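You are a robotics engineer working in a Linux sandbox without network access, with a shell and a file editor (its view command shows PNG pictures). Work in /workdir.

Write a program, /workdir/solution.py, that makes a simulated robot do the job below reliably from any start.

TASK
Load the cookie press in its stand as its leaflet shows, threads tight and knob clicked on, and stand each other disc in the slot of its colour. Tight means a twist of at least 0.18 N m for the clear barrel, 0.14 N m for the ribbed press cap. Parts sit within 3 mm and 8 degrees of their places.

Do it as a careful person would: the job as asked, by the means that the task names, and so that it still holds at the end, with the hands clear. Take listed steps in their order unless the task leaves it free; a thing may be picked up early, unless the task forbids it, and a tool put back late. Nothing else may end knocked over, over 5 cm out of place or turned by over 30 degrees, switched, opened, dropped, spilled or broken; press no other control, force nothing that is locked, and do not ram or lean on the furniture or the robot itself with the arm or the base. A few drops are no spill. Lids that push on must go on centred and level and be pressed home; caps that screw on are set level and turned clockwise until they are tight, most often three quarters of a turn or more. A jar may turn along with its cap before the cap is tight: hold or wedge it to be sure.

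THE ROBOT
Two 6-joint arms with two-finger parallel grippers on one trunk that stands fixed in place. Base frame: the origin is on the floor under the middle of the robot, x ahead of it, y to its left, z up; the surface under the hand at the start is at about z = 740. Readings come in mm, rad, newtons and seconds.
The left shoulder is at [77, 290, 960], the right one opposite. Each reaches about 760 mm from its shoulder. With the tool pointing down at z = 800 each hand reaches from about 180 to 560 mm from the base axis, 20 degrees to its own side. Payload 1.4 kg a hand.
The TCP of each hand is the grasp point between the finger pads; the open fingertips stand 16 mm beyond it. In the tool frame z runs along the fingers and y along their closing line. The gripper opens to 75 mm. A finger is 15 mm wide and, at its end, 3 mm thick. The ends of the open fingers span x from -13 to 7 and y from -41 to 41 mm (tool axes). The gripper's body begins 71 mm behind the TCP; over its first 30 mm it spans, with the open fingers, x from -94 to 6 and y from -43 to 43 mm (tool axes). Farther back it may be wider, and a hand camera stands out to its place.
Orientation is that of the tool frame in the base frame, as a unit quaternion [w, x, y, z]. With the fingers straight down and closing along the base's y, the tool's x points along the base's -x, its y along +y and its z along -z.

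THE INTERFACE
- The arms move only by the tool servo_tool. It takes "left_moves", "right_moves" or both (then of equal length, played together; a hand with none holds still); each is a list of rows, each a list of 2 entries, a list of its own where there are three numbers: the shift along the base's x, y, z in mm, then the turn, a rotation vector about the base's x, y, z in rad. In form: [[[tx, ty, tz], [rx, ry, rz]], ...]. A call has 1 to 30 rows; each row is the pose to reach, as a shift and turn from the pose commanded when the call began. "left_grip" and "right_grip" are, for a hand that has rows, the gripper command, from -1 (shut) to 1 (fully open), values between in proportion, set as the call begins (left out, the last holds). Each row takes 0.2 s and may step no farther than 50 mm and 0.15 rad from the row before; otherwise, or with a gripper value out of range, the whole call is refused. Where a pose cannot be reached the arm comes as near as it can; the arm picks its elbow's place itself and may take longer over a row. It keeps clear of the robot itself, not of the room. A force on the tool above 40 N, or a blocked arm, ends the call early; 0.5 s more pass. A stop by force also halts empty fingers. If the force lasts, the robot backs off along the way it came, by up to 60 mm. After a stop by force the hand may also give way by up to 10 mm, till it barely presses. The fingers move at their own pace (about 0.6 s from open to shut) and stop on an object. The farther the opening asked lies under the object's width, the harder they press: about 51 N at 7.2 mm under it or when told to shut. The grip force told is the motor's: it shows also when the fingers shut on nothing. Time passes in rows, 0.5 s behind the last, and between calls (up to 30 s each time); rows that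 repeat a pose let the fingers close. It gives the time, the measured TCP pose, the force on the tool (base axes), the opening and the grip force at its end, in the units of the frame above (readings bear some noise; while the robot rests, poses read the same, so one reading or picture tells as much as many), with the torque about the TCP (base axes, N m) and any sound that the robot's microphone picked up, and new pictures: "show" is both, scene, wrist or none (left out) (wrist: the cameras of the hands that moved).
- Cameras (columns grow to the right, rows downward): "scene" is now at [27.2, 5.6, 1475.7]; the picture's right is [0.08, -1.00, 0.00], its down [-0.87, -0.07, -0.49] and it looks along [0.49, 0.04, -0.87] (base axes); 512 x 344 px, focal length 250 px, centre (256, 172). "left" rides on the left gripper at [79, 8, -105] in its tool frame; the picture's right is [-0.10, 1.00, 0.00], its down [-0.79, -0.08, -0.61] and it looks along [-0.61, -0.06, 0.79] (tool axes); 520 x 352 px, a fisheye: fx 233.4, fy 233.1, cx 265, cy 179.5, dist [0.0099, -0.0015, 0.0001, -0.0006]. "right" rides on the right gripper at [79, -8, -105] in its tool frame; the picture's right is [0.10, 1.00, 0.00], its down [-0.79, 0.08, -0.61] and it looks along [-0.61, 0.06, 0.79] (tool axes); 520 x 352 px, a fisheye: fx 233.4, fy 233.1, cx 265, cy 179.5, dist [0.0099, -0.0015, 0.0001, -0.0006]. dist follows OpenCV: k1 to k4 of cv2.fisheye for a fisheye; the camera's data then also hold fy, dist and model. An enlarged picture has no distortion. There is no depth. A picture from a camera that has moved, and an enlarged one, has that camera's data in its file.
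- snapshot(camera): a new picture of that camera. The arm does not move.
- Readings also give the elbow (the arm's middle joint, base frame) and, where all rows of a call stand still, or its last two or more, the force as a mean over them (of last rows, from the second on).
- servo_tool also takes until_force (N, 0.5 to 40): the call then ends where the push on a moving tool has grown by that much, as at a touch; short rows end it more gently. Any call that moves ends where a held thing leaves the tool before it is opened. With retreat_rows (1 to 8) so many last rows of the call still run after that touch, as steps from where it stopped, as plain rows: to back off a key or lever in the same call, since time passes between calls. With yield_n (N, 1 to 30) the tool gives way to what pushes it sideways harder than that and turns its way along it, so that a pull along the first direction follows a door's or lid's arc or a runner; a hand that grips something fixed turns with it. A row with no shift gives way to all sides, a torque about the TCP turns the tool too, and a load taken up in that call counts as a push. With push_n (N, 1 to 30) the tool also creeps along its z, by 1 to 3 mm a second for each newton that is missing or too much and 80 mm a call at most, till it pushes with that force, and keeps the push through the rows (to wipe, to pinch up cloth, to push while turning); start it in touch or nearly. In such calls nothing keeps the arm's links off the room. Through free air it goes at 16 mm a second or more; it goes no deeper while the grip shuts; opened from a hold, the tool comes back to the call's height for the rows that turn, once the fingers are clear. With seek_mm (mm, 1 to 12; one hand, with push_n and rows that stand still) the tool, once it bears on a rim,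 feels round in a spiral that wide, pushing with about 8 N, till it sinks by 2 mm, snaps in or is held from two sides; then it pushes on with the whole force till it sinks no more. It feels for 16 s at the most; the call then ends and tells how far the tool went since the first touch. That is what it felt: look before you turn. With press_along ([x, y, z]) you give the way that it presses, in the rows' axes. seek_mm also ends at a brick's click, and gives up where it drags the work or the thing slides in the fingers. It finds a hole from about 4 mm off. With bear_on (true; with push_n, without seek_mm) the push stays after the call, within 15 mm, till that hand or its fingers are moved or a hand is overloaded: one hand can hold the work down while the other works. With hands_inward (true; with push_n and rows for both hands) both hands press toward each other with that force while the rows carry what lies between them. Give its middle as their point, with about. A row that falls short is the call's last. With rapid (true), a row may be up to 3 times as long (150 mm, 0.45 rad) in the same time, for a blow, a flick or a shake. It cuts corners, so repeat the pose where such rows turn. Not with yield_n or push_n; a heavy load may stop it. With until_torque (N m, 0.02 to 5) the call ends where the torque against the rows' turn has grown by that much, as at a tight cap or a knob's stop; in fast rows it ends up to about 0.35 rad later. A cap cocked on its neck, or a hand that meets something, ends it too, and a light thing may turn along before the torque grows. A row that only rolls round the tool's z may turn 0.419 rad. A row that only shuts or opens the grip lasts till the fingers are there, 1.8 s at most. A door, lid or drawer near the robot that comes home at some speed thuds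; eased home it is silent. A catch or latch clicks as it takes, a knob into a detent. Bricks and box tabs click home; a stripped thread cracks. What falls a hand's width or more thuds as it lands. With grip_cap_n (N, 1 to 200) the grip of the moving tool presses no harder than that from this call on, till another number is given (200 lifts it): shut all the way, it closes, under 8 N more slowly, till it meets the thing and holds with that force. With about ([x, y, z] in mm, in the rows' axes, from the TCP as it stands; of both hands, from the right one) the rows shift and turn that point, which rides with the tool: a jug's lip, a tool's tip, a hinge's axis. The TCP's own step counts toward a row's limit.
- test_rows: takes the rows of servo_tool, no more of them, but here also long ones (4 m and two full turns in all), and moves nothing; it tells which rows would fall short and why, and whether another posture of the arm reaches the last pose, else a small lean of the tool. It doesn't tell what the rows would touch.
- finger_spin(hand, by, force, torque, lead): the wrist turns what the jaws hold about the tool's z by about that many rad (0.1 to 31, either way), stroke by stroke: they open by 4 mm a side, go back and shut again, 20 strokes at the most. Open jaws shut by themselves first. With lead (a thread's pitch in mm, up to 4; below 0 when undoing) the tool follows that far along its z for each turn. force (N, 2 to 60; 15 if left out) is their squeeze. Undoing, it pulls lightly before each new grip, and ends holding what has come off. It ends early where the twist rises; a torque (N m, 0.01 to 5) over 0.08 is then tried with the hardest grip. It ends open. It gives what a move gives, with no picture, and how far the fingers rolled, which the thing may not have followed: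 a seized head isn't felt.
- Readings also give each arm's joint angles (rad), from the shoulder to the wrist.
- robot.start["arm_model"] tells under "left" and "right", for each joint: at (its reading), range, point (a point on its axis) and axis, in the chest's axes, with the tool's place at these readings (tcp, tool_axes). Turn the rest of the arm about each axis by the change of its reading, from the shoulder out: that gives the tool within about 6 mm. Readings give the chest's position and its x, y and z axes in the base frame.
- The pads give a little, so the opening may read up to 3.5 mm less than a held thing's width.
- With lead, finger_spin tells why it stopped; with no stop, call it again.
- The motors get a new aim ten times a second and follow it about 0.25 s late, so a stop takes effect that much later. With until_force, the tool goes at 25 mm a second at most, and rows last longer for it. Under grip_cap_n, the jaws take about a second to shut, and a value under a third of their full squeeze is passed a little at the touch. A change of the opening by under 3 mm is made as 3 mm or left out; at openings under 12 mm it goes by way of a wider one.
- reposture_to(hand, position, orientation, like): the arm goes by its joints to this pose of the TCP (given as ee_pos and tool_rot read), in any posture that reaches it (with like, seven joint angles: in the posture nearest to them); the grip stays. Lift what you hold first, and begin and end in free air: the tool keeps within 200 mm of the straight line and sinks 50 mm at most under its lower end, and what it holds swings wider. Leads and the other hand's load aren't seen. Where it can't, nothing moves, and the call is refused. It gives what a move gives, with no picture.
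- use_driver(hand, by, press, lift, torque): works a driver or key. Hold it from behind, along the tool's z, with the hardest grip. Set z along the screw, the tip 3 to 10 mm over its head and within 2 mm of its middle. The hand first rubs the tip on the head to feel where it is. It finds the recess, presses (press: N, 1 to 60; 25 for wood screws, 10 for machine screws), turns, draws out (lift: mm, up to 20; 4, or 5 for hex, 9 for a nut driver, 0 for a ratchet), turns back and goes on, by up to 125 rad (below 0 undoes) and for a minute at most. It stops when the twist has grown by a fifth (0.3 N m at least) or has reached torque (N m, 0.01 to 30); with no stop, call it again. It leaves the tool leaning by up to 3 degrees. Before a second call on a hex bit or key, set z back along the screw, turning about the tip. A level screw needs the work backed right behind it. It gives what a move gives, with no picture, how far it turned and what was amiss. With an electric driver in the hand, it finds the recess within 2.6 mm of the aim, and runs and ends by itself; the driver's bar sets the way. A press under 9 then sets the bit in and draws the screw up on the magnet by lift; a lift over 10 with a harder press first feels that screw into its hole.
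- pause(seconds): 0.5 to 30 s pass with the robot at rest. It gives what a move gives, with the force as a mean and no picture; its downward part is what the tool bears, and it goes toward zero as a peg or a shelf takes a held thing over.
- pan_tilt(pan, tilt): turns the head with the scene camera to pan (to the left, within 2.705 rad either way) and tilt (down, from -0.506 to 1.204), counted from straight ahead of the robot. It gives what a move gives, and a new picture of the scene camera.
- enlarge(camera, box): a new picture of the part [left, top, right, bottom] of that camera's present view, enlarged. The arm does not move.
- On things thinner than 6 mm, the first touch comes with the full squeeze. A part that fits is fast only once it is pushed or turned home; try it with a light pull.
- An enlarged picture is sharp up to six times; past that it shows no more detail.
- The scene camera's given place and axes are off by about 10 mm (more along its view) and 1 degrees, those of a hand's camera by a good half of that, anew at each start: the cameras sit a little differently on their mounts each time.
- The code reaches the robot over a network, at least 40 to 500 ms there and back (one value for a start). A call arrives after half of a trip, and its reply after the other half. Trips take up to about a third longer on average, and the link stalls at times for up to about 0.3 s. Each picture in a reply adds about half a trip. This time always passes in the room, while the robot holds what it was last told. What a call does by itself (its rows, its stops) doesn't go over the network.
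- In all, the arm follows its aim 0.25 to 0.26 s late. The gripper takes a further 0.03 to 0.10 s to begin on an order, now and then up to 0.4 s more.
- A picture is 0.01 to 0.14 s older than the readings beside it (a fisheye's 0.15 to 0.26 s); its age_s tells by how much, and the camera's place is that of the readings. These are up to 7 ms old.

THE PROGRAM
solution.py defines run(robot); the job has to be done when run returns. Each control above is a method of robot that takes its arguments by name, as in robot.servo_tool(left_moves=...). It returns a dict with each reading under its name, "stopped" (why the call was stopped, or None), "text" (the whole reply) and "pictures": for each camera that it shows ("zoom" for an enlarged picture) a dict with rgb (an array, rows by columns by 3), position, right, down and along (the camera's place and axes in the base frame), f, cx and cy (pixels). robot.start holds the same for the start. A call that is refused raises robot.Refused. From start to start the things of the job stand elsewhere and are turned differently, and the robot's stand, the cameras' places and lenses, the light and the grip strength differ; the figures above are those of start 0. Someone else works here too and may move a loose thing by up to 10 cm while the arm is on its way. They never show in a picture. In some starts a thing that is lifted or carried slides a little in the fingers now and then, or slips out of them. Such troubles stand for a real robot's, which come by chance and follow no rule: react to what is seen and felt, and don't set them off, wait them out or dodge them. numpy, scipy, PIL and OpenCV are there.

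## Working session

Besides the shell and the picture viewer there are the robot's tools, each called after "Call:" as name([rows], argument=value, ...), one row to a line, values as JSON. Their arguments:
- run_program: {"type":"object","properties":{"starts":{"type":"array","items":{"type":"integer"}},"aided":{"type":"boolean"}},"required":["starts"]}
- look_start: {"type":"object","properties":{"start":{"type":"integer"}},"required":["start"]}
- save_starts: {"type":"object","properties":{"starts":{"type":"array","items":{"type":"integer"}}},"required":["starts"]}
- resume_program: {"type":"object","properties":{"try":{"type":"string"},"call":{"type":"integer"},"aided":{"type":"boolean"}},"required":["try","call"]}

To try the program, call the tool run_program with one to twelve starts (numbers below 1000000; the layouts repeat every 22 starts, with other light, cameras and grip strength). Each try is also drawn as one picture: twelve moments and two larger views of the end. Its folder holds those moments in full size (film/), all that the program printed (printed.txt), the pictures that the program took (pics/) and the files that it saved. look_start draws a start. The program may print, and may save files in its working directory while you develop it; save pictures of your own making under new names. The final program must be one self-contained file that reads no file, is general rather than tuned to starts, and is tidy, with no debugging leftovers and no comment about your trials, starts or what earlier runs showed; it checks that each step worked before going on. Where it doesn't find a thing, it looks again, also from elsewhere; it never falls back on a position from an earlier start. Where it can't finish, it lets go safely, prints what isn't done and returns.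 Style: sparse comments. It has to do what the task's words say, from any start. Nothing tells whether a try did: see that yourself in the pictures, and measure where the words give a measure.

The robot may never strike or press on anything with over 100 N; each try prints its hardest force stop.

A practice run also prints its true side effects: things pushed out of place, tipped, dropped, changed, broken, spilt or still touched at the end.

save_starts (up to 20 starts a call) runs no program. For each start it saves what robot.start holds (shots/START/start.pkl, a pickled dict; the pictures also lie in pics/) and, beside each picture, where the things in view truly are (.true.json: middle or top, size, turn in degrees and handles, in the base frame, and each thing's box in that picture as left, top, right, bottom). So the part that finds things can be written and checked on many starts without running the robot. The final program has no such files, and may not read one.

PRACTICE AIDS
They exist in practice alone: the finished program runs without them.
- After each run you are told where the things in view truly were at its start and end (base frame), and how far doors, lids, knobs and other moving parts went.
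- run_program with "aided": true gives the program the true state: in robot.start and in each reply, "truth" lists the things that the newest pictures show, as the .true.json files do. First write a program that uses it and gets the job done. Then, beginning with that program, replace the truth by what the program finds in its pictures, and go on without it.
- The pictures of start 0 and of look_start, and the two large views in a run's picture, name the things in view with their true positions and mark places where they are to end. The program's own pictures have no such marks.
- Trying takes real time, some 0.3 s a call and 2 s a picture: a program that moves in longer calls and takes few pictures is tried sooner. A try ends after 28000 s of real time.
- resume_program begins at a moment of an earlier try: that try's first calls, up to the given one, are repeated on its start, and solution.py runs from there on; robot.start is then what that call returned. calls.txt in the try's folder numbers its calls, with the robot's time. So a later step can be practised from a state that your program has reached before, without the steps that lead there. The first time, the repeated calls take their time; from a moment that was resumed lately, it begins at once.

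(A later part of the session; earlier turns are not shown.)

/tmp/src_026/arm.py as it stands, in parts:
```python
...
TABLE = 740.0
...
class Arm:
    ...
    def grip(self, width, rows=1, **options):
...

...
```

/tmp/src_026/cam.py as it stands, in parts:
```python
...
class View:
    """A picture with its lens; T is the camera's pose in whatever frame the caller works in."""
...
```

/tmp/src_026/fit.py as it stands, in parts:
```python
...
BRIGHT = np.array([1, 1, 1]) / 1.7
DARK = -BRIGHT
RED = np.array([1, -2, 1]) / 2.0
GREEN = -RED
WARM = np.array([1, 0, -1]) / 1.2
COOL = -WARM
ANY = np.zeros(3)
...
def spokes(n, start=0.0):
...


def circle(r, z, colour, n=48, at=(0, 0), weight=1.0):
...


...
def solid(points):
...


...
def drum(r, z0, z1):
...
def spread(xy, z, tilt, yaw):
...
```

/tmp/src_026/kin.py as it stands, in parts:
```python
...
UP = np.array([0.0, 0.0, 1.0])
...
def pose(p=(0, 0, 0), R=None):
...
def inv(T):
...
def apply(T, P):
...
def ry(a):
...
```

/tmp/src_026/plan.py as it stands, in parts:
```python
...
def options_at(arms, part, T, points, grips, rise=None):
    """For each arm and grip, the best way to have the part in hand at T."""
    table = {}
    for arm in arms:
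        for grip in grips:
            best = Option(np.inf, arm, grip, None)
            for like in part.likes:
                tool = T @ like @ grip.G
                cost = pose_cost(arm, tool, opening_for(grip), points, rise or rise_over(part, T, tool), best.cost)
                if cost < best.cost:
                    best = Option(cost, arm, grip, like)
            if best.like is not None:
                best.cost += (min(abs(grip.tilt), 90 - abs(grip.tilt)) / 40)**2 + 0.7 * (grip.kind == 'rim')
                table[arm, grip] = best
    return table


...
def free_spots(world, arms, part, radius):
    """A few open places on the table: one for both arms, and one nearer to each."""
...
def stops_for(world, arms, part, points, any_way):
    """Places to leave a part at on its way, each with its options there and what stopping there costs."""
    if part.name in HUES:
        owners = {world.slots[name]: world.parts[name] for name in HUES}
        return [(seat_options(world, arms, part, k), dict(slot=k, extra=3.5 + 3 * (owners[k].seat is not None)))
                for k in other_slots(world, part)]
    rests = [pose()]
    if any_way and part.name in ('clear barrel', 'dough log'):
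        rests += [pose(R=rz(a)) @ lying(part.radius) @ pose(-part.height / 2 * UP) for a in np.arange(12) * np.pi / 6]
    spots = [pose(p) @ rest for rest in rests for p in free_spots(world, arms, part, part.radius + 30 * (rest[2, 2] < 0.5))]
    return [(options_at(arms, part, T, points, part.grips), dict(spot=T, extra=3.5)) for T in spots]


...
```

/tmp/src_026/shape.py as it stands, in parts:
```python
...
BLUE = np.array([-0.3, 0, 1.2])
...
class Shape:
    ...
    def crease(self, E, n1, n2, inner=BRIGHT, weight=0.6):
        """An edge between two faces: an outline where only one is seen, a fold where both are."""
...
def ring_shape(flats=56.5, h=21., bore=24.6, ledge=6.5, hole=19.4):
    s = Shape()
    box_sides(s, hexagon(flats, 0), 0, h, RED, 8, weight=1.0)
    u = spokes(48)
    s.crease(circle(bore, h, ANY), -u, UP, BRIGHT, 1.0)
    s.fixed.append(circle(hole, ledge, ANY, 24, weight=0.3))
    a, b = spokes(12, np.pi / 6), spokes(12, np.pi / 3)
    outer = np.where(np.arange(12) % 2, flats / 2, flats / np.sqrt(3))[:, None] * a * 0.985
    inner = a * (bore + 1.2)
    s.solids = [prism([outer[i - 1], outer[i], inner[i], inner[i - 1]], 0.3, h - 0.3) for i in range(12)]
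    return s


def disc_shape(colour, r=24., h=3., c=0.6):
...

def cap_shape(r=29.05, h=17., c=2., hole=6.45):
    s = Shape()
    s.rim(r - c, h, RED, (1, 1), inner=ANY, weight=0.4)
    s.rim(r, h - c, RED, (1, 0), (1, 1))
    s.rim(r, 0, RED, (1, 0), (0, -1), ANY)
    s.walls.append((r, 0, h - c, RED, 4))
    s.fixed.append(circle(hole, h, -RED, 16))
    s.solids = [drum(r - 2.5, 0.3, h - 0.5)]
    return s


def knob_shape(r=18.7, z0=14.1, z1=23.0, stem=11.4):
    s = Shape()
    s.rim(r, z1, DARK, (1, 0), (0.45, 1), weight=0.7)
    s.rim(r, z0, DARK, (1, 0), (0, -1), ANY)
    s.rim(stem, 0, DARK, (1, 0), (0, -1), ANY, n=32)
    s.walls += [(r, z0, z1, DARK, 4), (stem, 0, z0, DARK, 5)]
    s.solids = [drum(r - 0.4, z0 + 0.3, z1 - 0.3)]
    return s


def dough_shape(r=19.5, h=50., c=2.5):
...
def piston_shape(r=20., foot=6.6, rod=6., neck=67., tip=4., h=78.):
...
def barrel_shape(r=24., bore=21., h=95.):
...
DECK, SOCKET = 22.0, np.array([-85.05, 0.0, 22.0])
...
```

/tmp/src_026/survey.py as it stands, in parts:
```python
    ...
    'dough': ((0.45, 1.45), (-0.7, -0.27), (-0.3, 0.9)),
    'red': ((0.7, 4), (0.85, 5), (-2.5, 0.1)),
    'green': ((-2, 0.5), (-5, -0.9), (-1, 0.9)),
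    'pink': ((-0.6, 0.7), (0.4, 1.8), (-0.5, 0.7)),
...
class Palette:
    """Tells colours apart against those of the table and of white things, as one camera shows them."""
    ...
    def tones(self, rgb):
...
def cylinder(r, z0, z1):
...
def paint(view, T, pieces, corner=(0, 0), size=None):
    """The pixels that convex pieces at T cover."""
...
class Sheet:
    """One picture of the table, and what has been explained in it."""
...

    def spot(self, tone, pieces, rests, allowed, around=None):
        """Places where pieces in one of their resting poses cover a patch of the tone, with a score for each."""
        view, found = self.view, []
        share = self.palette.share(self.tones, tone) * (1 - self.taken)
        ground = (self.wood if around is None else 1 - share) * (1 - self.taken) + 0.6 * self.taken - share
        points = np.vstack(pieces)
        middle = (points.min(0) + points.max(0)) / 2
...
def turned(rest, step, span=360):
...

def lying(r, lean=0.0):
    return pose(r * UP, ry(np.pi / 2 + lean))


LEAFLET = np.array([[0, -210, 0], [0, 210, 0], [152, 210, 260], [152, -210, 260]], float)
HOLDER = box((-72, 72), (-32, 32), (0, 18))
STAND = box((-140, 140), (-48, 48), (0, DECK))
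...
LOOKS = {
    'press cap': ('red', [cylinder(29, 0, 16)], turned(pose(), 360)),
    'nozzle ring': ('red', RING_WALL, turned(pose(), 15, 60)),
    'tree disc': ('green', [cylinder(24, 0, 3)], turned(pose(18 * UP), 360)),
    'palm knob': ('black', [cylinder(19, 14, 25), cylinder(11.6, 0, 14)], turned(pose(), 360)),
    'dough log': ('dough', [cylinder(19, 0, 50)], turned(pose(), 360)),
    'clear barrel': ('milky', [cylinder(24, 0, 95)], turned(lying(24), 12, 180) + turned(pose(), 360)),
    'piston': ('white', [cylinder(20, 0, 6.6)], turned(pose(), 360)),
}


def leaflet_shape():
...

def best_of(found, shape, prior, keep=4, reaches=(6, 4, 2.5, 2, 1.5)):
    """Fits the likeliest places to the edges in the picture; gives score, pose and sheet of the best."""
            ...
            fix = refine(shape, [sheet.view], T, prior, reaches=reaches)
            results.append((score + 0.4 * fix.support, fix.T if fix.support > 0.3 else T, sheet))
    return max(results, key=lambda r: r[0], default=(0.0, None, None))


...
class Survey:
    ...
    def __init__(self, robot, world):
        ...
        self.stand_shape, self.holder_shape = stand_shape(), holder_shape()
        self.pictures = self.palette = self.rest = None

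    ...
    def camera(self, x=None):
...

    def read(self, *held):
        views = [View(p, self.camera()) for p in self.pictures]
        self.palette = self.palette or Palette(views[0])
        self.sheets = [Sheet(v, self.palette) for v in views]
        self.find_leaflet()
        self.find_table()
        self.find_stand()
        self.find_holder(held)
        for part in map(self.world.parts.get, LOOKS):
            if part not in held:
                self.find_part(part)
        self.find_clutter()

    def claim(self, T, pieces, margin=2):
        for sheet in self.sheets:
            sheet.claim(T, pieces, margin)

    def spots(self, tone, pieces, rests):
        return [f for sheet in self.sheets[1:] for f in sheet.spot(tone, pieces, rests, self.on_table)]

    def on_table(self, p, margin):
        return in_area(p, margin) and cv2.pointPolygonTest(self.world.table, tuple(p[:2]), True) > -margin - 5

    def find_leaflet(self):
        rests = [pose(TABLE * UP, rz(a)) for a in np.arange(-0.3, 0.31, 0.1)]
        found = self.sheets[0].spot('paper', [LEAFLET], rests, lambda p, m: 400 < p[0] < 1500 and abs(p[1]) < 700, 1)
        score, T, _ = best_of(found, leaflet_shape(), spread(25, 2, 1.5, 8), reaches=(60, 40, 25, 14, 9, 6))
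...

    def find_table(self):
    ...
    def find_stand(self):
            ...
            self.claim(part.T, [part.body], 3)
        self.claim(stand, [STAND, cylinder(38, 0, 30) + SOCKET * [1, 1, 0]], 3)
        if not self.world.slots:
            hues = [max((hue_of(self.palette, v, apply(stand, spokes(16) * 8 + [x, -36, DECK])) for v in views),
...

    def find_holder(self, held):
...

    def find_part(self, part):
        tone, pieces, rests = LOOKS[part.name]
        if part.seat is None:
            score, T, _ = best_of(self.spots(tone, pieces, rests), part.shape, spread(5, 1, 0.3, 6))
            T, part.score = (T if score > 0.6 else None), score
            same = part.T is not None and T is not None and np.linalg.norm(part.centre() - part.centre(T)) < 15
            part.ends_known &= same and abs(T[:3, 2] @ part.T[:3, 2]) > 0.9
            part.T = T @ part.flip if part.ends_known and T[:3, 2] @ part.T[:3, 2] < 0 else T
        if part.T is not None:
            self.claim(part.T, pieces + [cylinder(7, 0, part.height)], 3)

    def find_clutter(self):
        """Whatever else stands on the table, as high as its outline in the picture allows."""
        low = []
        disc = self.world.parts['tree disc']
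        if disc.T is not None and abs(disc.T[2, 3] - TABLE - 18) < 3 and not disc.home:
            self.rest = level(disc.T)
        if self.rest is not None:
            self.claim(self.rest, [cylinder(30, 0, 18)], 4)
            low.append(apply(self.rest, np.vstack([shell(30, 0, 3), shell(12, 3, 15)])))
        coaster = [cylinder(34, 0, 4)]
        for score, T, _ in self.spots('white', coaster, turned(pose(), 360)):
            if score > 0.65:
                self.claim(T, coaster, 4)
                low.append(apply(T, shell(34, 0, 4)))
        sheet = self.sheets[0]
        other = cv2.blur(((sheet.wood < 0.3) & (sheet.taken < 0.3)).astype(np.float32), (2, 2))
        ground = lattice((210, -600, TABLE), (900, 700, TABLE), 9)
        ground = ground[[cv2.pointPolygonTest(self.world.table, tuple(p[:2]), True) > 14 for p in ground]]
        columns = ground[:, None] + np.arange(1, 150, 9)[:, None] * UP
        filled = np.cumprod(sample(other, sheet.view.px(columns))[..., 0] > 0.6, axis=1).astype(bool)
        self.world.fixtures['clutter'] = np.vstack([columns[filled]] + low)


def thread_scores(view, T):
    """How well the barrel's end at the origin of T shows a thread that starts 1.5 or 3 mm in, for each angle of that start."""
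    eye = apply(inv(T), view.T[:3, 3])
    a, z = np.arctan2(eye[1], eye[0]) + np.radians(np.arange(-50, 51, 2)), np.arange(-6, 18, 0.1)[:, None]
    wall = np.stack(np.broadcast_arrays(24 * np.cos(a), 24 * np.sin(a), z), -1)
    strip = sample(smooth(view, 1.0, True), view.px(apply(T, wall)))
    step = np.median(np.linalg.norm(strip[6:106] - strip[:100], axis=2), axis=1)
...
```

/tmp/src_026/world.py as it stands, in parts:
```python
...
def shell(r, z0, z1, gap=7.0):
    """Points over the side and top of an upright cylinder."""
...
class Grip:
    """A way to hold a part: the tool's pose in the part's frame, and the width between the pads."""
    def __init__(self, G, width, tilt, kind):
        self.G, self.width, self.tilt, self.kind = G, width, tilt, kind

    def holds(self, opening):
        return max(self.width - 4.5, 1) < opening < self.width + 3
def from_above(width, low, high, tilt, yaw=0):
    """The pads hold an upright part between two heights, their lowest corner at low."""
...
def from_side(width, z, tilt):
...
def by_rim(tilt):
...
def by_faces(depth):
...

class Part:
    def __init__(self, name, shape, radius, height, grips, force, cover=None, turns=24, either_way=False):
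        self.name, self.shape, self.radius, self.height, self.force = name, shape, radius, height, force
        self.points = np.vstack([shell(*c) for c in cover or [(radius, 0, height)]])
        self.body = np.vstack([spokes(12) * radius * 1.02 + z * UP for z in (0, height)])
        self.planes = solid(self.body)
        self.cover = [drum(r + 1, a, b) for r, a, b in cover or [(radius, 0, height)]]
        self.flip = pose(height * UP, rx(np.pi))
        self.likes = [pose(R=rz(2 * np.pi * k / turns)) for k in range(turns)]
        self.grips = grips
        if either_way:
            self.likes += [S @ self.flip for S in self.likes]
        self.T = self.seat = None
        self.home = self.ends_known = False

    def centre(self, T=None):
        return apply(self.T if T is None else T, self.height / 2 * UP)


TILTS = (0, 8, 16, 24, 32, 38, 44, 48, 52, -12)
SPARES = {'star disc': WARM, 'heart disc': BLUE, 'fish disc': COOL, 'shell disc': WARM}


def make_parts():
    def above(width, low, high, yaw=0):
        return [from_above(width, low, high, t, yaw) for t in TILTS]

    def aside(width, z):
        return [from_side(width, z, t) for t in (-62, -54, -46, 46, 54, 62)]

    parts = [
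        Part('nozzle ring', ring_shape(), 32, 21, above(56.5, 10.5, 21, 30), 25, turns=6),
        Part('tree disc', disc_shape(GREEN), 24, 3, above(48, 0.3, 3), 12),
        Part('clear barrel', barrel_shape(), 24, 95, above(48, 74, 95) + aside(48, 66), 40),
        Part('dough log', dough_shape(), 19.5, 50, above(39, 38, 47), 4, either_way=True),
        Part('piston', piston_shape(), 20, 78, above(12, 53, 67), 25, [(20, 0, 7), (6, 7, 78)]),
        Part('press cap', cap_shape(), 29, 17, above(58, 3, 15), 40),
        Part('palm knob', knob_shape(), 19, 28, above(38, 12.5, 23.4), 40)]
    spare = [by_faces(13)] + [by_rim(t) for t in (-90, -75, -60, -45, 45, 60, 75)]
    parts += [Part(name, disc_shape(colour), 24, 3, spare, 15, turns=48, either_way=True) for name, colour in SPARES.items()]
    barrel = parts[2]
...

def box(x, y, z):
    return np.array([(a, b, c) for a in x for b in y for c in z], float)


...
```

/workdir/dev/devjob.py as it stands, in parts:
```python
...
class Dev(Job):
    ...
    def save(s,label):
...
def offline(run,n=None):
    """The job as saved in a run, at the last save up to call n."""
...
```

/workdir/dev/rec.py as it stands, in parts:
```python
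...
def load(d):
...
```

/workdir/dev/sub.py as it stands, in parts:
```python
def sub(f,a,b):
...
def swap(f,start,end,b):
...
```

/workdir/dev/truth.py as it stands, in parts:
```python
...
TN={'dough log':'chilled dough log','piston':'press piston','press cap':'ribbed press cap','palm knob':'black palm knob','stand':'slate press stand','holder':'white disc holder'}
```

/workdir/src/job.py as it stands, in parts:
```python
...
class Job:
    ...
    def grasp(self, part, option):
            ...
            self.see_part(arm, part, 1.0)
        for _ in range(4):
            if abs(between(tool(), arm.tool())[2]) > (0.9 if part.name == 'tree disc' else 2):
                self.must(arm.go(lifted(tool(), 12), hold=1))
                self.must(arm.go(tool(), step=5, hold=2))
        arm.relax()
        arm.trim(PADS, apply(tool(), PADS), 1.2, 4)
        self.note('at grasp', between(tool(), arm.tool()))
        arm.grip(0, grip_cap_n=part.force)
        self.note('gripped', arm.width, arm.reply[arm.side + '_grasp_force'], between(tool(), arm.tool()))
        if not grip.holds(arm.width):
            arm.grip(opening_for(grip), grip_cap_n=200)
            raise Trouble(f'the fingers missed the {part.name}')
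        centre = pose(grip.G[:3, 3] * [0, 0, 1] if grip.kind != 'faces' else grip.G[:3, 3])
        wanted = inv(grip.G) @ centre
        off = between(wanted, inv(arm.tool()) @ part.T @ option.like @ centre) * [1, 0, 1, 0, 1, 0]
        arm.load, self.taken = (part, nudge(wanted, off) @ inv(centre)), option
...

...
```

View /tmp/a.png

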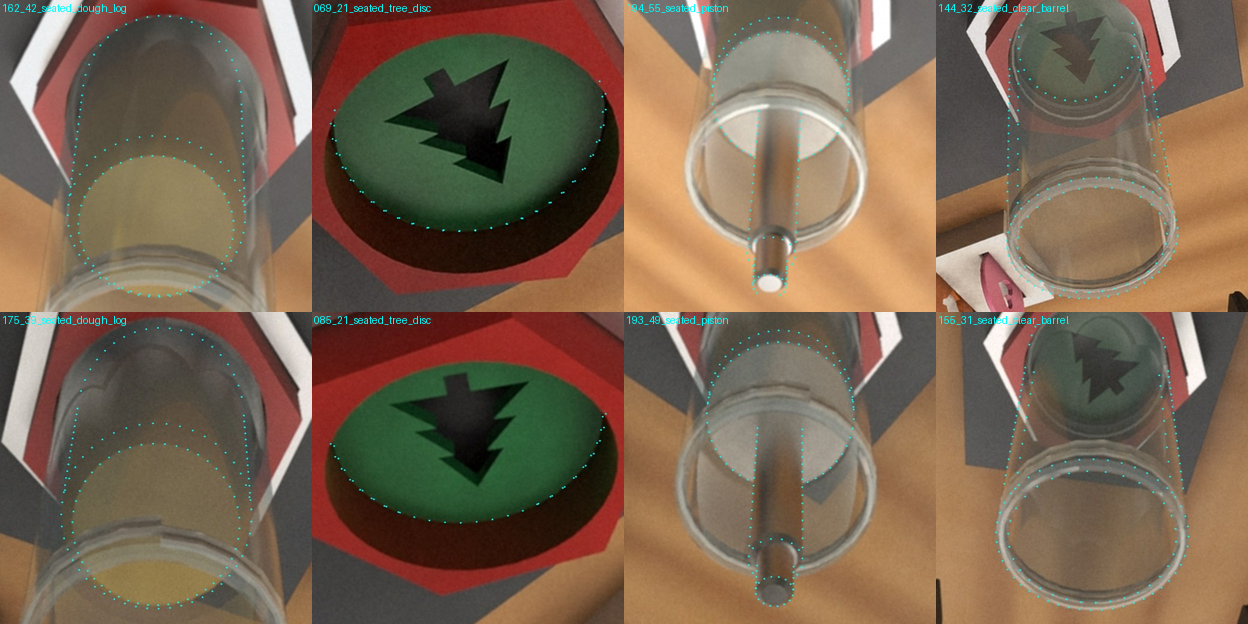

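```bash
cd /workdir && . dev/env && python3 - <<'EOF'
from sub import *
W='src/world.py'
swap(W,"class Part:","def box(x, y, z):",'''class Part:
    """rests gives the height of the part's middle for each lean, in degrees, at which it can rest."""

    def __init__(self, name, shape, cover, rests, grips, force, turns=24, either_way=False):
        self.name, self.shape, self.rests, self.grips, self.force = name, shape, rests, grips, force
        self.radius, _, self.height = np.max(cover, axis=0)
        self.points = np.vstack([shell(*c) for c in cover])
        self.body = np.vstack([spokes(12) * r * 1.02 + z * UP for r, *ends in cover for z in ends])
        self.planes = solid(self.body)
        self.cover = [drum(r + 1, a, b) for r, a, b in cover]
        self.flip = pose(self.height * UP, rx(np.pi))
        self.likes = [pose(R=rz(2 * np.pi * k / turns)) for k in range(turns)]
        if either_way:
            self.likes += [S @ self.flip for S in self.likes]
        self.T = self.seat = self.slot = None
        self.home = self.ends_known = self.astray = self.cocked = False

    def centre(self, T=None):
        return apply(self.T if T is None else T, self.height / 2 * UP)

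    def resting(self, lean, yaw=0):
        return pose(self.rests[lean] * UP, rz(np.radians(yaw)) @ ry(np.radians(lean))) @ pose(-self.height / 2 * UP)

    def upside_down(self, grips):
        return [Grip(self.flip @ g.G, g.width, g.tilt, g.kind) for g in grips]


TILTS = (0, 8, 16, 24, 32, 38, 44, 48, 52, -12)
STEEP = (57, 62, -30, -38, -46, -54, -62)
SPARES = {'star disc': WARM, 'heart disc': BLUE, 'fish disc': COOL, 'shell disc': WARM}


def make_parts():
    def above(width, low, high, yaw=0, tilts=TILTS + STEEP):
        return [from_above(width, low, high, t, yaw) for t in tilts]

    ring = Part('nozzle ring', ring_shape(), [(32, 0, 21)], {0: 10.5, 90: 28.3, 180: 10.5}, above(56.5, 10.5, 21, 30), 25, 6)
    tree = Part('tree disc', disc_shape(GREEN), [(24, 0, 3)], {0: 1.5}, above(48, 0.3, 3, tilts=TILTS), 12)
    barrel = Part('clear barrel', barrel_shape(), [(24, 0, 95)], {0: 47.5, 90: 24},
                  above(48, 74, 95, tilts=TILTS) + [from_side(48, 66, t) for t in (-62, -54, -46, 46, 54, 62)], 40)
    dough = Part('dough log', dough_shape(), [(19.5, 0, 50)], {0: 25, 90: 19.5}, above(39, 38, 47), 4, either_way=True)
    piston = Part('piston', piston_shape(), [(20, 0, 7), (6, 7, 67), (4, 67, 78)], {0: 39, 103: 12.7}, above(12, 53, 67), 25)
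    cap = Part('press cap', cap_shape(), [(29, 0, 17)], {0: 8.5, 90: 29, 180: 8.5}, above(58, 3, 15), 40)
    knob = Part('palm knob', knob_shape(), [(11.6, 0, 14), (19, 14, 24), (9, 24, 28)], {0: 14, 63: 16.8, 90: 19, 180: 14},
                above(38, 12.5, 23.4), 40)
    for part, grips in ((ring, ring.grips), (barrel, barrel.grips), (cap, cap.grips), (knob, above(38, 3.5, 14))):
        part.grips = part.grips + part.upside_down(grips)
    spare = [by_faces(13)] + [by_rim(t) for t in (-90, -75, -60, -45, 45, 60, 75)] + above(48, 0.3, 3, 0, (-38, -30, 32, 38, 44, 50))
    spares = [Part(name, disc_shape(colour), [(24, 0, 3)], {0: 1.5, 90: 24}, spare, 15, 48, True) for name, colour in SPARES.items()]
    return {p.name: p for p in (ring, tree, barrel, dough, piston, cap, knob, *spares)}


''')
sub(W,"""        self.G, self.width, self.tilt, self.kind = G, width, tilt, kind
""","""        self.G, self.width, self.tilt, self.kind = G, width, tilt, kind
        self.cost = (min(abs(tilt), 90 - abs(tilt)) / 40)**2 + 0.7 * (kind == 'rim') + 2.5 * (kind == 'above' and not -20 < tilt < 55)
""")
P='src/plan.py'
sub(P,"best.cost += (min(abs(grip.tilt), 90 - abs(grip.tilt)) / 40)**2 + 0.7 * (grip.kind == 'rim')","best.cost += grip.cost")
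sub(P,"""    if any_way and part.name in ('clear barrel', 'dough log'):
        rests += [pose(R=rz(a)) @ lying(part.radius) @ pose(-part.height / 2 * UP) for a in np.arange(12) * np.pi / 6]
    spots = [pose(p) @ rest for rest in rests for p in free_spots(world, arms, part, part.radius + 30 * (rest[2, 2] < 0.5))]
""","""    if any_way and (part.astray or part.name == 'clear barrel'):
        rests += [part.resting(lean, yaw) for lean in part.rests if 80 < lean < 110 for yaw in range(0, 360, 30)]
    places = [free_spots(world, arms, part, part.radius + extra) for extra in (0, 30)]
    spots = [pose(p) @ rest for rest in rests for p in places[int(rest[2, 2] < 0.5)]]
""")
S='src/shape.py'
sub(S,"""    s.fixed.append(circle(hole, ledge, ANY, 24, weight=0.3))
    a, b = spokes(12, np.pi / 6), spokes(12, np.pi / 3)
""","""    s.crease(circle(hole, 0, ANY), -u, -UP, BRIGHT, 1.0)
    s.fixed.append(circle(hole, ledge, ANY, 24, weight=0.3))
    a = spokes(12, np.pi / 6)
""")
EOF
python3 - <<'EOF'
from rec import load
import numpy as np
from PIL import Image
ims=[]
for d,n in (('47','ring'),('47','cap'),('64','cap'),('52','knob'),('64','knob'),('54','piston')):
    for k,kw,r,t in load('/workdir/runs/026_start'+d):
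        if t and t.endswith(n):
            a=np.asarray(r['pictures']['zoom']['rgb']);ims.append(Image.fromarray(a[156:356,156:356]).resize((400,400),Image.BICUBIC))
M=Image.new('RGB',(1200,800))
for i,im in enumerate(ims): M.paste(im,(400*(i%3),400*(i//3)))
M.save('/tmp/a.png')
EOF
```

```text
(no output)
```

View /tmp/a.png

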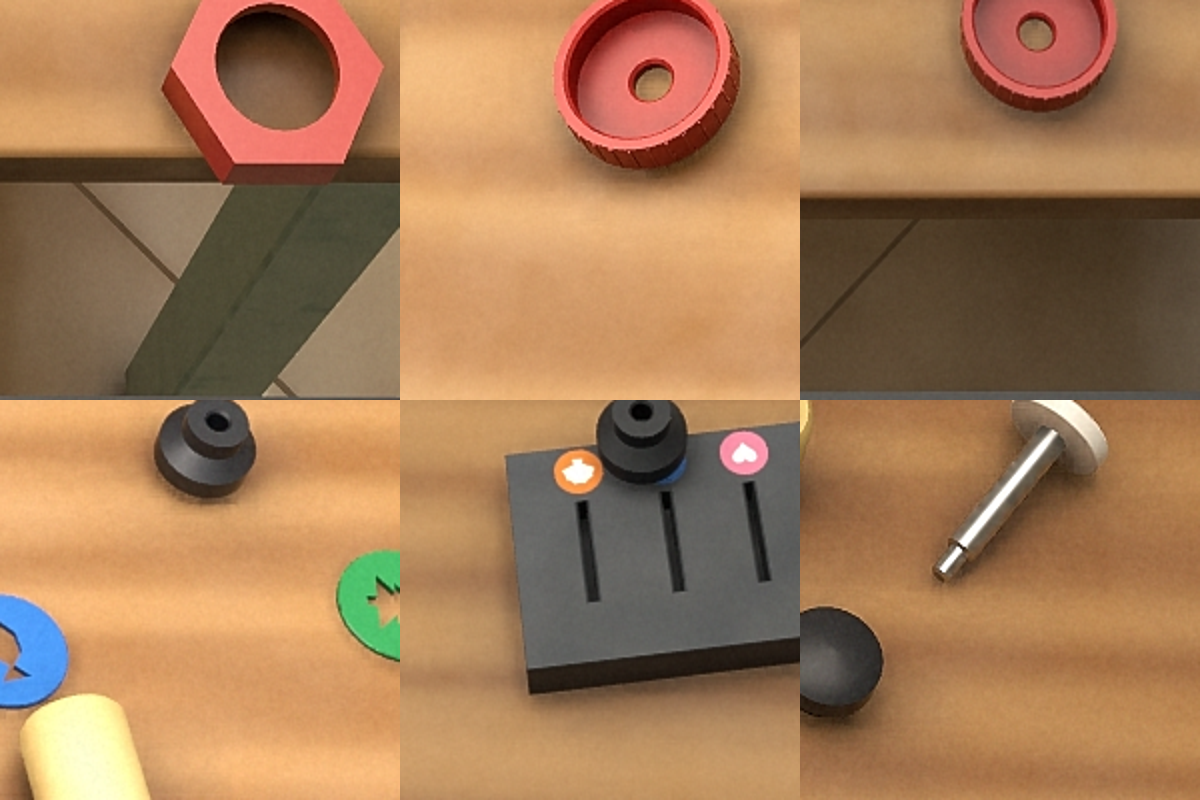

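```bash
cd /workdir && . dev/env && python3 - <<'EOF'
from sub import *
S='src/shape.py'
sub(S,"""    s.walls.append((r, 0, h - c, RED, 4))
""","""    s.crease(circle(bore, 0, ANY), -spokes(48), -UP, ANY, 1.0)
    s.walls.append((r, 0, h - c, RED, 4))
""")
sub(S,"def cap_shape(r=29.05, h=17., c=2., hole=6.45):","def cap_shape(r=29.05, h=17., c=2., hole=6.45, bore=24.8):")
sub(S,"""    s.walls += [(r, z0, z1, DARK, 4), (stem, 0, z0, DARK, 5)]
    s.solids = [drum(r - 0.4, z0 + 0.3, z1 - 0.3)]
""","""    s.crease(circle(hole, 0, ANY, 16), -spokes(16), -UP, ANY, 1.0)
    s.walls += [(r, z0, z1, DARK, 4), (stem, 0, z0, DARK, 5)]
    s.solids = [drum(r - 0.4, z0 + 0.3, z1 - 0.3), drum(stem - 0.5, 0.3, z0)]
""")
sub(S,"z1=23.0, stem=11.4):","z1=23.0, stem=11.4, hole=4.2):")
V='src/survey.py'
sub(V,"""    def spot(self, tone, pieces, rests, allowed, around=None):
        \"\"\"Places where pieces in one of their resting poses cover a patch of the tone, with a score for each.\"\"\"
        view, found = self.view, []
        share = self.palette.share(self.tones, tone) * (1 - self.taken)
        ground = (self.wood if around is None else 1 - share) * (1 - self.taken) + 0.6 * self.taken - share
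""","""    def oddness(self, T, pieces):
        \"\"\"Where pieces of one colour lie in the picture, and how unlike that colour each pixel is.\"\"\"
        area = paint(self.view, T, pieces)
        usual = np.median(self.tones[area > 0.5], axis=0) if area.max() > 0.5 else 0
        return area, np.clip(np.linalg.norm((self.tones - usual) / (0.7, 0.45, 0.4), axis=-1) * 2 - 1.5, 0, 1).astype(np.float32)

    def spot(self, tone, pieces, rests, allowed, on_wood=True, stand=None):
        \"\"\"Places where pieces in one of their resting poses cover a patch of the tone, with a score for each.\"\"\"
        view, found = self.view, []
        share = self.palette.share(self.tones, tone)
        if stand is not None:
            area, odd = self.oddness(stand, [STAND])
            share = np.where(area > 0.1, odd * (1 - self.wood) if tone in ('black', 'milky') else share, share)
        share = share * (1 - self.taken)
        ground = (self.wood if on_wood else 1 - share) * (1 - self.taken) + 0.6 * self.taken - share
""")
sub(V,"lambda p, m: 400 < p[0] < 1500 and abs(p[1]) < 700, 1)","lambda p, m: 400 < p[0] < 1500 and abs(p[1]) < 700, False)")
sub(V,"""def lying(r, lean=0.0):
    return pose(r * UP, ry(np.pi / 2 + lean))


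""","")
sub(V,"turned(lying(24), 12, 180)","turned(pose(24 * UP, ry(np.pi / 2)), 12, 180)")
sub(V,"""    'piston': ('white', [cylinder(20, 0, 6.6)], turned(pose(), 360)),
}
""","""    'piston': ('white', [cylinder(20, 0, 6.6)], turned(pose(), 360)),
    **{name: (tone, [cylinder(24, 0, 3)], []) for name, tone in zip(SPARES, ('yellow', 'pink', 'blue', 'orange'))},
}
""")
swap(V,"    def read(self, *held):","    def spots(",'''    def read(self, *held):
        views = [View(p, self.camera()) for p in self.pictures]
        self.palette = self.palette or Palette(views[0])
        self.sheets, self.claims = [Sheet(v, self.palette) for v in views], []
        self.find_leaflet()
        self.find_table()
        self.find_stand()
        self.find_holder(held)
        for part in sorted(map(self.world.parts.get, LOOKS), key=lambda p: p.astray):
            if part not in (*held, *self.world.pockets.values()):
                self.find_part(part)
        self.find_clutter()

    def claim(self, T, pieces, margin=2):
        self.claims.append((T, pieces, margin))
        for sheet in self.sheets:
            sheet.claim(T, pieces, margin)

    def close_up(self, points):
        uv = self.sheets[0].view.px(points)
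        half = np.maximum(np.ptp(uv, axis=0).max() / 2 + 8, 30) * np.array([1.5, 1])
        middle = np.clip((uv.min(0) + uv.max(0)) / 2, half, self.pictures[0]['rgb'].shape[1::-1] - half)
        reply = self.robot.enlarge(camera='scene', box=np.r_[middle - half, middle + half].round().tolist())
        return View(reply['pictures']['zoom'], self.camera())

''')
sub(V,"""        self.claim(stand, [STAND, cylinder(38, 0, 30) + SOCKET * [1, 1, 0]], 3)
""","""        self.claim(stand, [cylinder(38, 0, 30) + SOCKET * [1, 1, 0]], 3)
        for sheet in self.sheets:
            sheet.claim(stand, [STAND], 3)
""")
swap(V,"    def find_part(self, part):","    def find_clutter(",'''    def find_part(self, part):
        tone, pieces, rests = LOOKS[part.name]
        if part.seat is None and part.astray:
            self.seek(part, [s.view for s in self.sheets], self.close_up, self.palette)
        elif part.seat is None:
            score, T, _ = best_of(self.spots(tone, pieces, rests), part.shape, spread(5, 1, 0.3, 6))
            part.found_at(T if score > 0.6 else None)
        if part.T is not None:
            self.claim(part.T, pieces + [cylinder(7, 0, part.height)], 3)

    def seek(self, part, views, close_up, palette):
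        """Looks closely for a part that may lie any way up, on the table or on the stand."""
        tone, pieces, _ = LOOKS[part.name]
        stand = self.belief.stand()

        def borne(T):
            x, y, _ = np.abs(apply(inv(stand), part.centre(T)))
            return (x < 143 and y < 51) == (apply(T, part.body)[:, 2].min() > TABLE + DECK / 2)

        def spots(view, step, allowed):
            sheet = Sheet(view, palette)
            for claim in self.claims:
                sheet.claim(*claim)
            rests = [pose((TABLE + z) * UP) @ part.resting(lean, yaw) for z in (0, DECK) for lean in part.rests
                     for yaw in range(0, 360 if lean % 180 else 1 + 59 * (len(part.likes) == 6), step)]
            return [f for f in sheet.spot(tone, pieces, rests, allowed, False, stand) if borne(f[1])]

        rough, results = [f for view in views for f in spots(view, 30, self.on_table) if f[0] > 0.45], []
        for _ in range(3):
            if rough and max((r[0] for r in results), default=0) < 1.1:
                T = max(rough, key=lambda f: f[0])[1]
                rough = [f for f in rough if np.linalg.norm(part.centre(f[1]) - part.centre(T)) > 45]
                found = spots(close_up(apply(T, part.body)), 15, lambda p, m: np.linalg.norm(p - part.centre(T)) < 70 + m)
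                for lean in part.rests:
                    alike = [f for f in found if abs(f[1][2, 2] - np.cos(np.radians(lean))) < 0.01]
                    results.append(best_of(alike, part.shape, spread(5, 2, 3, 8), 6, (6, 4, 2.5, 1.5, 1, 0.6), 0.8))
        score, T, _ = max(results, key=lambda r: r[0], default=(0, None, None))
        part.results = results
        part.found_at(T if score > 0.85 else None)

''')
sub(V,"def best_of(found, shape, prior, keep=4, reaches=(6, 4, 2.5, 2, 1.5)):","def best_of(found, shape, prior, keep=4, reaches=(6, 4, 2.5, 2, 1.5), trust=0.4):")
sub(V,"score + 0.4 * fix.support","score + trust * fix.support")
sub(V,"self.pictures = self.palette = self.rest = None","self.pictures = self.sheets = self.claims = self.palette = self.rest = None")
W='src/world.py'
sub(W,"""    def resting(self, lean""","""    def found_at(self, T):
        same = self.T is not None and T is not None and np.linalg.norm(self.centre() - self.centre(T)) < 15
        self.ends_known &= same and abs(T[:3, 2] @ self.T[:3, 2]) > 0.9
        self.T = T @ self.flip if self.ends_known and T[:3, 2] @ self.T[:3, 2] < 0 else T

    def resting(self, lean""")
EOF
cat > dev/t_seek.py <<'EOF'
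import sys;sys.path[:0]=['/workdir/src','/workdir/dev']
from devjob import *
from truth import TN
for d in sys.argv[1].split(','):
    j,log=offline('026_start'+d)
    i=max(i for i,l in enumerate(log) if l[0]=='pan_tilt')
    j.survey.pictures=[log[i][2]['pictures']['scene']]+[log[i+a][2]['pictures']['zoom'] for a in (1,2)]
    tr={x['name']:x for x in log[i+3][2]['truth']};Z={t:r['pictures']['zoom'] for k,kw,r,t in log[i:] if t}
    S=j.survey;W=j.world
    def close_up(points):
        c=points.mean(0);n=min(Z,key=lambda n:np.linalg.norm(np.array(tr[n]['centre'])-c))
        v=View(Z[n],S.camera());uv=v.px(c)
        return v if (uv>40).all() and (uv<[472,304]).all() else S.sheets[1 if c[1]>0 else 2].view
    S.close_up=close_up
    W.pockets={k:p for k,p in W.pockets.items() if p.name[:4] in('star','shel')}
    for p in W.parts.values(): p.astray=p.name[:4] not in('star','shel') and (len(sys.argv)<3 or p.name.split()[0] in sys.argv[2]);p.T=None
    t=time.time();S.read();print(d,'%.0fs'%(time.time()-t))
    for p in W.parts.values():
        x=tr.get(TN.get(p.name,p.name))
        if x and p.astray and hasattr(p,'results'):
            rs=sorted([r for r in p.results if r[1] is not None],key=lambda r:-r[0])[:3]
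            e=None if p.T is None else p.centre()-x['centre']
            tl=None if p.T is None else np.degrees(np.arccos(p.T[2,2]))
            bad=e is None or np.linalg.norm(e)>9 or min(abs(tl-x['tilt']),abs(180-tl-x['tilt']) if p.name.endswith('disc') or p.name[:3] in('dou','cle') else 99)>15
            print('  ','BAD' if bad else '   ',p.name[:6],'z%d t%d'%(x['centre'][2],x['tilt']),None if e is None else e.round().astype(int),' '.join('%.2f:t%d,z%d'%(r[0],np.degrees(np.arccos(r[1][2,2])),p.centre(r[1])[2]) for r in rs),flush=True)
EOF
(python3 dev/t_seek.py 44,47,52 > /tmp/l1.txt 2>&1 &  python3 dev/t_seek.py 54,59,64 > /tmp/l2.txt 2>&1; wait); cat /tmp/l1.txt /tmp/l2.txt
```

```text
44 17s
       nozzle z750 t0 [-5  0 -1] 1.44:t2,z749 1.20:t179,z750 0.87:t92,z768
       tree d z741 t0 [-6 -1  0] 1.56:t0,z741
   BAD clear  z764 t90 [-9  2  1] 1.15:t88,z765 0.86:t0,z787
       dough  z765 t0 [ 0  2  0] 1.22:t0,z764 0.99:t90,z759
   BAD piston z752 t103 [  35  707    1] 1.10:t101,z753 1.05:t102,z752 1.05:t102,z752
       press  z748 t0 [-4 -2  0] 1.51:t0,z747 1.30:t177,z748 0.90:t90,z769
       palm k z754 t0 [-1  7 -1] 1.54:t0,z753 1.25:t179,z754 1.16:t89,z758
       heart  z741 t180 [-3 -3  0] 1.10:t3,z741 1.03:t91,z764 0.78:t90,z786
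   BAD fish d z767 t90 [228 441  -3] 0.99:t90,z763 0.84:t0,z741 0.83:t90,z764
47 13s
   BAD nozzle z750 t180 [ -6 -11   0] 1.32:t178,z750 1.25:t0,z750 0.90:t89,z768
   BAD tree d z744 t8 [12 -7 -3] 1.39:t4,z741
   BAD clear  z764 t90 [  9 -13  -2] 1.27:t91,z762 0.66:t0,z787
   BAD dough  z759 t90 [  9 -15  -1] 1.11:t93,z757 0.75:t0,z765
   BAD piston z779 t0 [ -4 -16  -1] 1.41:t0,z778 1.18:t100,z753
   BAD press  z748 t180 [  6 -11   1] 1.51:t178,z749 1.43:t1,z749 0.97:t90,z769
   BAD palm k z754 t0 [ -6 -13   1] 1.58:t1,z755 1.27:t62,z757 1.17:t178,z754
   BAD heart  z741 t180 [ 10 -12   0] 1.51:t2,z741 1.20:t92,z763
   BAD fish d z763 t180 [  0 -14   1] 1.52:t1,z763 0.84:t90,z786
52 20s
   BAD nozzle z772 t0 None 0.78:t0,z750 0.73:t180,z750 0.61:t90,z768
   BAD tree d z741 t0 [13 -2  0] 1.42:t0,z741
   BAD clear  z764 t90 [ 9  4 -2] 1.27:t91,z762 1.00:t0,z787
   BAD dough  z759 t90 [11 -1  1] 1.22:t88,z759 0.77:t0,z765
   BAD piston z752 t103 [ 196  215    1] 1.11:t102,z753 0.94:t0,z779
   BAD press  z748 t0 [ 213  108   22] 1.10:t179,z770 0.84:t90,z791 0.75:t0,z770
   BAD palm k z754 t180 [ 7  2  0] 1.41:t1,z753 1.38:t178,z753 1.17:t61,z757
   BAD heart  z741 t180 [ 10   0   0] 1.49:t2,z740 0.88:t90,z764
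   BAD fish d z741 t0 [12 -1  1] 1.41:t0,z741 0.84:t90,z764
54 16s
   BAD nozzle z750 t0 [11  3 -1] 1.66:t0,z749 1.40:t179,z749 1.11:t87,z768
   BAD tree d z741 t0 [ 10   2   1] 1.54:t0,z741
   BAD clear  z764 t90 [ 20   1   0] 0.85:t90,z764 0.75:t90,z786 0.64:t0,z787
   BAD dough  z765 t0 [ 10   1   0] 1.32:t0,z764 1.00:t90,z759
   BAD piston z752 t103 [-65 566   1] 0.87:t103,z752 0.87:t103,z752 0.85:t103,z752
   BAD press  z748 t0 [ 10   2   1] 1.63:t1,z749 1.19:t179,z748 0.85:t90,z769
   BAD palm k z754 t0 [ 11   2   1] 1.51:t1,z754 1.27:t62,z756 1.22:t178,z754
   BAD heart  z741 t0 [ 12   3   0] 1.48:t2,z741 1.07:t89,z763
   BAD fish d z763 t180 [ 10   1   1] 1.60:t1,z763 0.91:t90,z786
59 22s
       nozzle z772 t0 [-6 -7 -1] 1.47:t1,z771 1.26:t179,z771 0.86:t90,z790
   BAD tree d z763 t0 [-7 -6  0] 1.41:t0,z763
   BAD clear  z764 t90 [ -3 -10   0] 1.02:t90,z764 0.85:t90,z785 0.74:t0,z787
   BAD dough  z759 t90 [-11  -5   0] 1.19:t90,z758 0.88:t0,z765
   BAD piston z754 t99 [122 212  -1] 1.08:t103,z752 1.06:t1,z778 0.94:t103,z752
   BAD press  z748 t0 [-9 -5  0] 1.48:t1,z747 1.24:t178,z748 1.01:t90,z769
   BAD palm k z754 t180 [-8 -7 -1] 1.57:t179,z753 1.39:t1,z753 1.26:t62,z756
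       heart  z741 t0 [-7 -5  0] 1.49:t1,z741 0.90:t90,z764
   BAD fish d z741 t0 [-10  -7   0] 1.46:t2,z741 1.29:t91,z763
64 19s
   BAD nozzle z750 t0 [-6 -7 -1] 1.53:t0,z749 1.28:t178,z750 1.01:t90,z768
   BAD tree d z741 t0 [  1 -10   0] 1.59:t0,z741
   BAD clear  z764 t90 [  2 -10   0] 1.18:t89,z763 0.72:t0,z787
   BAD dough  z768 t11 [ -1 -12  -9] 1.07:t90,z759 1.03:t0,z764 0.48:t90,z759
   BAD piston z752 t103 [ 201  331    1] 1.11:t102,z753 1.09:t102,z752 1.06:t103,z752
       press  z748 t180 [-2 -5  0] 1.48:t179,z747 1.43:t0,z747 0.91:t90,z769
       palm k z776 t180 [-2 -8  0] 1.52:t178,z776 1.42:t2,z775 1.28:t63,z778
   BAD heart  z764 t90 None 0.77:t90,z786 0.72:t0,z741 0.62:t90,z764
   BAD fish d z769 t82 [-72 626  -5] 0.99:t89,z763 0.94:t90,z763 0.94:t90,z763
```

```bash
cd /workdir && . dev/env && cat > dev/t_tone.py <<'EOF'
import sys;sys.path[:0]=['/workdir/src','/workdir/dev']
from devjob import *
from truth import TN
ims=[]
for d,name,tone in [a.split(':') for a in sys.argv[1:]]:
    j,log=offline('026_start'+d)
    i=max(i for i,l in enumerate(log) if l[0]=='pan_tilt')
    Z={t:r['pictures']['zoom'] for k,kw,r,t in log[i:] if t}
    n=[n for n in Z if name in n][-1];v=View(Z[n]);s=Sheet(v,j.survey.palette);sh=j.survey.palette.share(s.tones,tone)
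    print(d,n,[s.tones[172+a,256+b].round(2).tolist() for a,b in((0,0),(0,35),(-25,0),(25,0))])
    ims.append(np.vstack([v.rgb[72:272,156:356],np.repeat((sh*255).astype(np.uint8)[72:272,156:356,None],3,2)]))
Image.fromarray(np.hstack(ims)).save('/tmp/a.png')
EOF
python3 dev/t_tone.py 52:cap:red 52:ring:red 44:piston:white 52:piston:white 54:piston:white 59:piston:white 64:piston:white
```

```text
52 ribbed press cap [[0.72, 0.81, -0.08], [0.76, 0.79, -0.08], [0.8, 0.92, -0.14], [0.67, 0.78, -0.06]]
52 nozzle ring [[0.79, 0.2, -0.47], [1.96, 1.91, -0.78], [1.59, 1.19, -0.55], [-0.01, 0.16, -0.43]]
44 press piston [[0.08, -0.01, 0.15], [1.1, -0.06, 0.02], [1.08, -0.03, -0.15], [0.21, -0.01, -0.0]]
52 press piston [[0.36, 0.19, -0.42], [0.99, -0.01, 0.01], [0.99, 0.0, 0.04], [0.48, 0.11, -0.27]]
54 press piston [[1.07, 0.03, -0.2], [0.34, 0.08, -0.11], [1.03, 0.04, -0.05], [-0.09, -0.01, 0.19]]
59 press piston [[0.89, 0.07, 0.05], [0.34, 0.07, 0.04], [0.92, -0.06, 0.2], [0.91, -0.07, 0.2]]
64 press piston [[1.02, 0.07, -0.08], [1.0, 0.11, -0.78], [1.02, -0.07, 0.15], [0.22, 0.03, 0.15]]
```

View /tmp/a.png

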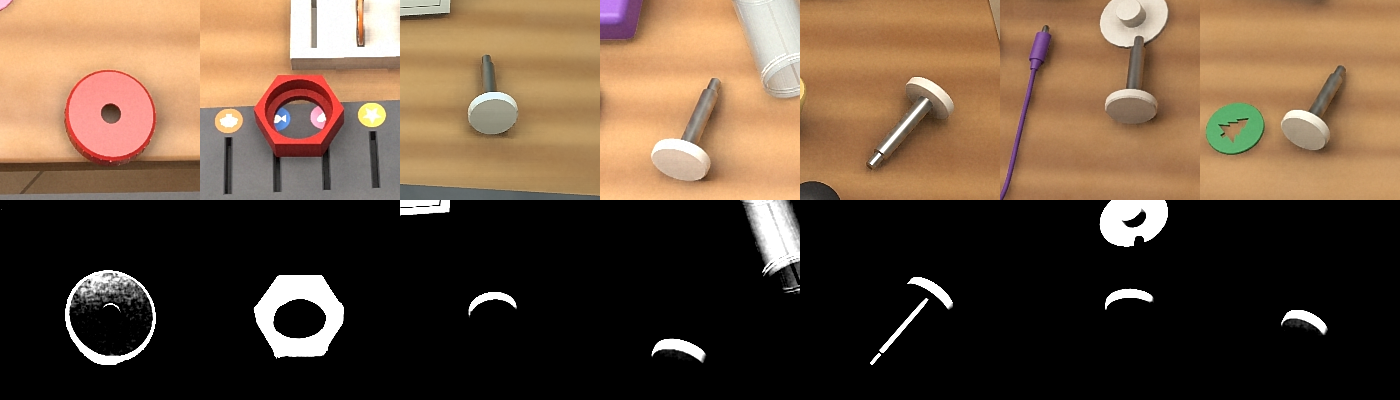

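```bash
cd /workdir && . dev/env && python3 - <<'EOF'
from sub import *
V='src/survey.py'
sub(V,"""    'red': ((0.7, 4), (0.85, 5), (-2.5, 0.1)),
""","""    'grey': ((-0.5, 0.65), (-0.25, 0.3), (-2.0, 1.2)),
    'red': ((0.5, 4), (0.62, 5), (-2.5, 0.3)),
""")
sub(V,"tone in ('black', 'milky')","tone in ('black', 'milky', 'grey')")
sub(V,"""        tone, pieces, _ = LOOKS[part.name]
        stand = self.belief.stand()
""","""        tone, pieces, _ = LOOKS[part.name]
        if part.name == 'piston':
            tone, pieces = 'grey', pieces + [cylinder(6, 7, 67)]
        stand = self.belief.stand()
""")
swap(V,"        for _ in range(3):\n            if rough and","    def find_clutter",'''        for _ in range(4):
            if rough and max((r[0] for r in results), default=0) < 1.25:
                T = max(rough, key=lambda f: f[0])[1]
                rough = [f for f in rough if np.linalg.norm(part.centre(f[1]) - part.centre(T)) > 45]
                found = spots(close_up(apply(T, part.body)), 15, lambda p, m: np.linalg.norm(p - part.centre(T)) < 70 + m)
                for lean in part.rests:
                    alike = [f for f in found if abs(f[1][2, 2] - np.cos(np.radians(lean))) < 0.01]
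                    results.append(best_of(alike, part.shape, spread(5, 2, 3, 8), 6, (6, 4, 2.5, 1.5, 1, 0.6), 0.8))
        score, T, _ = max(results, key=lambda r: r[0], default=(0, None, None))
        part.results = results
        part.found_at(T if score > 1.0 - 0.2 * (tone == 'milky') else None)
        part.rivals = [S for s, S, _ in results if s > max(score - 0.22, 0.5) and S is not T
                       and np.linalg.norm(part.centre(S) - part.centre(T)) < 25]

''')
sub('src/world.py',"        self.T = self.seat = self.slot = None\n","        self.T = self.seat = self.slot = None\n        self.rivals = []\n")
sub('dev/t_seek.py',"np.linalg.norm(e)>9","np.linalg.norm(e)>22")
EOF
(python3 dev/t_seek.py 44,47,52 > /tmp/l1.txt 2>&1 &  python3 dev/t_seek.py 54,59,64 > /tmp/l2.txt 2>&1; wait); cat /tmp/l1.txt /tmp/l2.txt | grep -v "^       \(tree\|heart\|fish\)"
```

```text
44 22s
       nozzle z750 t0 [-5  0 -1] 1.45:t2,z749 1.21:t179,z750 0.88:t93,z767
       clear  z764 t90 [-9  2  1] 1.15:t88,z765 0.86:t0,z787 0.84:t90,z785
       dough  z765 t0 [ 0  2  0] 1.22:t0,z764 0.99:t90,z759
       piston z752 t103 [-2  6  2] 1.34:t100,z753 0.97:t0,z779
       press  z748 t0 [-4 -2  0] 1.53:t0,z747 1.32:t177,z748 0.88:t90,z769
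       palm k z754 t0 [-1  7 -1] 1.54:t0,z753 1.25:t179,z754 1.16:t89,z758
   BAD fish d z767 t90 [228 441  -3] 1.02:t90,z763 0.99:t90,z764 0.86:t0,z741
47 17s
       nozzle z750 t180 [ -6 -11   0] 1.34:t178,z750 1.28:t0,z750 0.91:t90,z768
       clear  z764 t90 [  9 -13  -2] 1.27:t91,z762 0.66:t0,z787
       dough  z759 t90 [  9 -15  -1] 1.11:t93,z757 0.75:t0,z765
       piston z779 t0 [ -4 -16  -1] 1.47:t0,z778 1.18:t100,z754
       press  z748 t180 [  6 -11   1] 1.54:t178,z749 1.45:t1,z749 0.98:t90,z769
       palm k z754 t0 [ -6 -13   1] 1.58:t1,z755 1.27:t62,z757 1.17:t178,z754
52 24s
       nozzle z772 t0 [ 9  2  0] 1.65:t0,z772 1.36:t178,z772 0.84:t89,z790
       clear  z764 t90 [ 9  4 -2] 1.27:t91,z762 1.00:t0,z787
       dough  z759 t90 [11 -1  1] 1.22:t88,z759 0.77:t0,z765 0.67:t90,z781
       piston z752 t103 [ 7  3  1] 1.37:t102,z752 0.86:t0,z779
       press  z748 t0 [ 7 -1  2] 1.66:t1,z749 1.20:t178,z748 0.86:t90,z769
   BAD palm k z754 t180 [ 7  2  0] 1.41:t1,z753 1.38:t178,z753 1.17:t61,z757
54 21s
       nozzle z750 t0 [ 11   3   0] 1.67:t0,z749 1.40:t179,z749 1.10:t90,z768
       clear  z764 t90 [ 20   1   0] 0.85:t90,z764 0.75:t90,z786 0.64:t0,z787
       dough  z765 t0 [ 10   1   0] 1.32:t0,z764 1.00:t90,z759
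       piston z752 t103 [ 11   1   1] 1.33:t102,z752 0.80:t103,z752 0.80:t0,z779
       press  z748 t0 [ 10   2   1] 1.65:t1,z749 1.40:t178,z748 0.87:t90,z769
       palm k z754 t0 [ 11   2   1] 1.51:t1,z754 1.27:t62,z756 1.22:t178,z754
59 26s
       nozzle z772 t0 [-5 -7 -1] 1.49:t1,z771 1.27:t179,z771 0.91:t90,z790
       clear  z764 t90 [ -3 -10   0] 1.02:t90,z764 0.85:t90,z785 0.76:t90,z786
       dough  z759 t90 [-11  -5   0] 1.19:t90,z758 0.88:t0,z765
       piston z754 t99 [ -2 -10   0] 1.25:t101,z753 0.94:t0,z779 0.87:t103,z752
       press  z748 t0 [-9 -6  0] 1.53:t1,z747 1.26:t178,z748 1.00:t90,z769
       palm k z754 t180 [-8 -7 -1] 1.57:t179,z753 1.39:t1,z753 1.26:t62,z756
64 22s
       nozzle z750 t0 [-6 -7 -1] 1.54:t0,z749 1.30:t178,z750 1.03:t90,z768
       clear  z764 t90 [  2 -10   0] 1.18:t89,z763 0.75:t90,z764 0.74:t90,z764
   BAD dough  z768 t11 [ -1 -12  -9] 1.09:t91,z759 1.03:t0,z764 0.48:t90,z759
       piston z752 t103 [  2 -10   1] 1.34:t102,z752 0.88:t0,z779
       press  z748 t180 [-2 -5  0] 1.51:t179,z747 1.46:t0,z747 0.94:t90,z769
       palm k z776 t180 [-2 -8  0] 1.52:t178,z776 1.42:t2,z775 1.28:t63,z778
   BAD fish d z769 t82 [-72 626  -5] 1.01:t89,z763 1.01:t89,z763 0.98:t91,z763
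```

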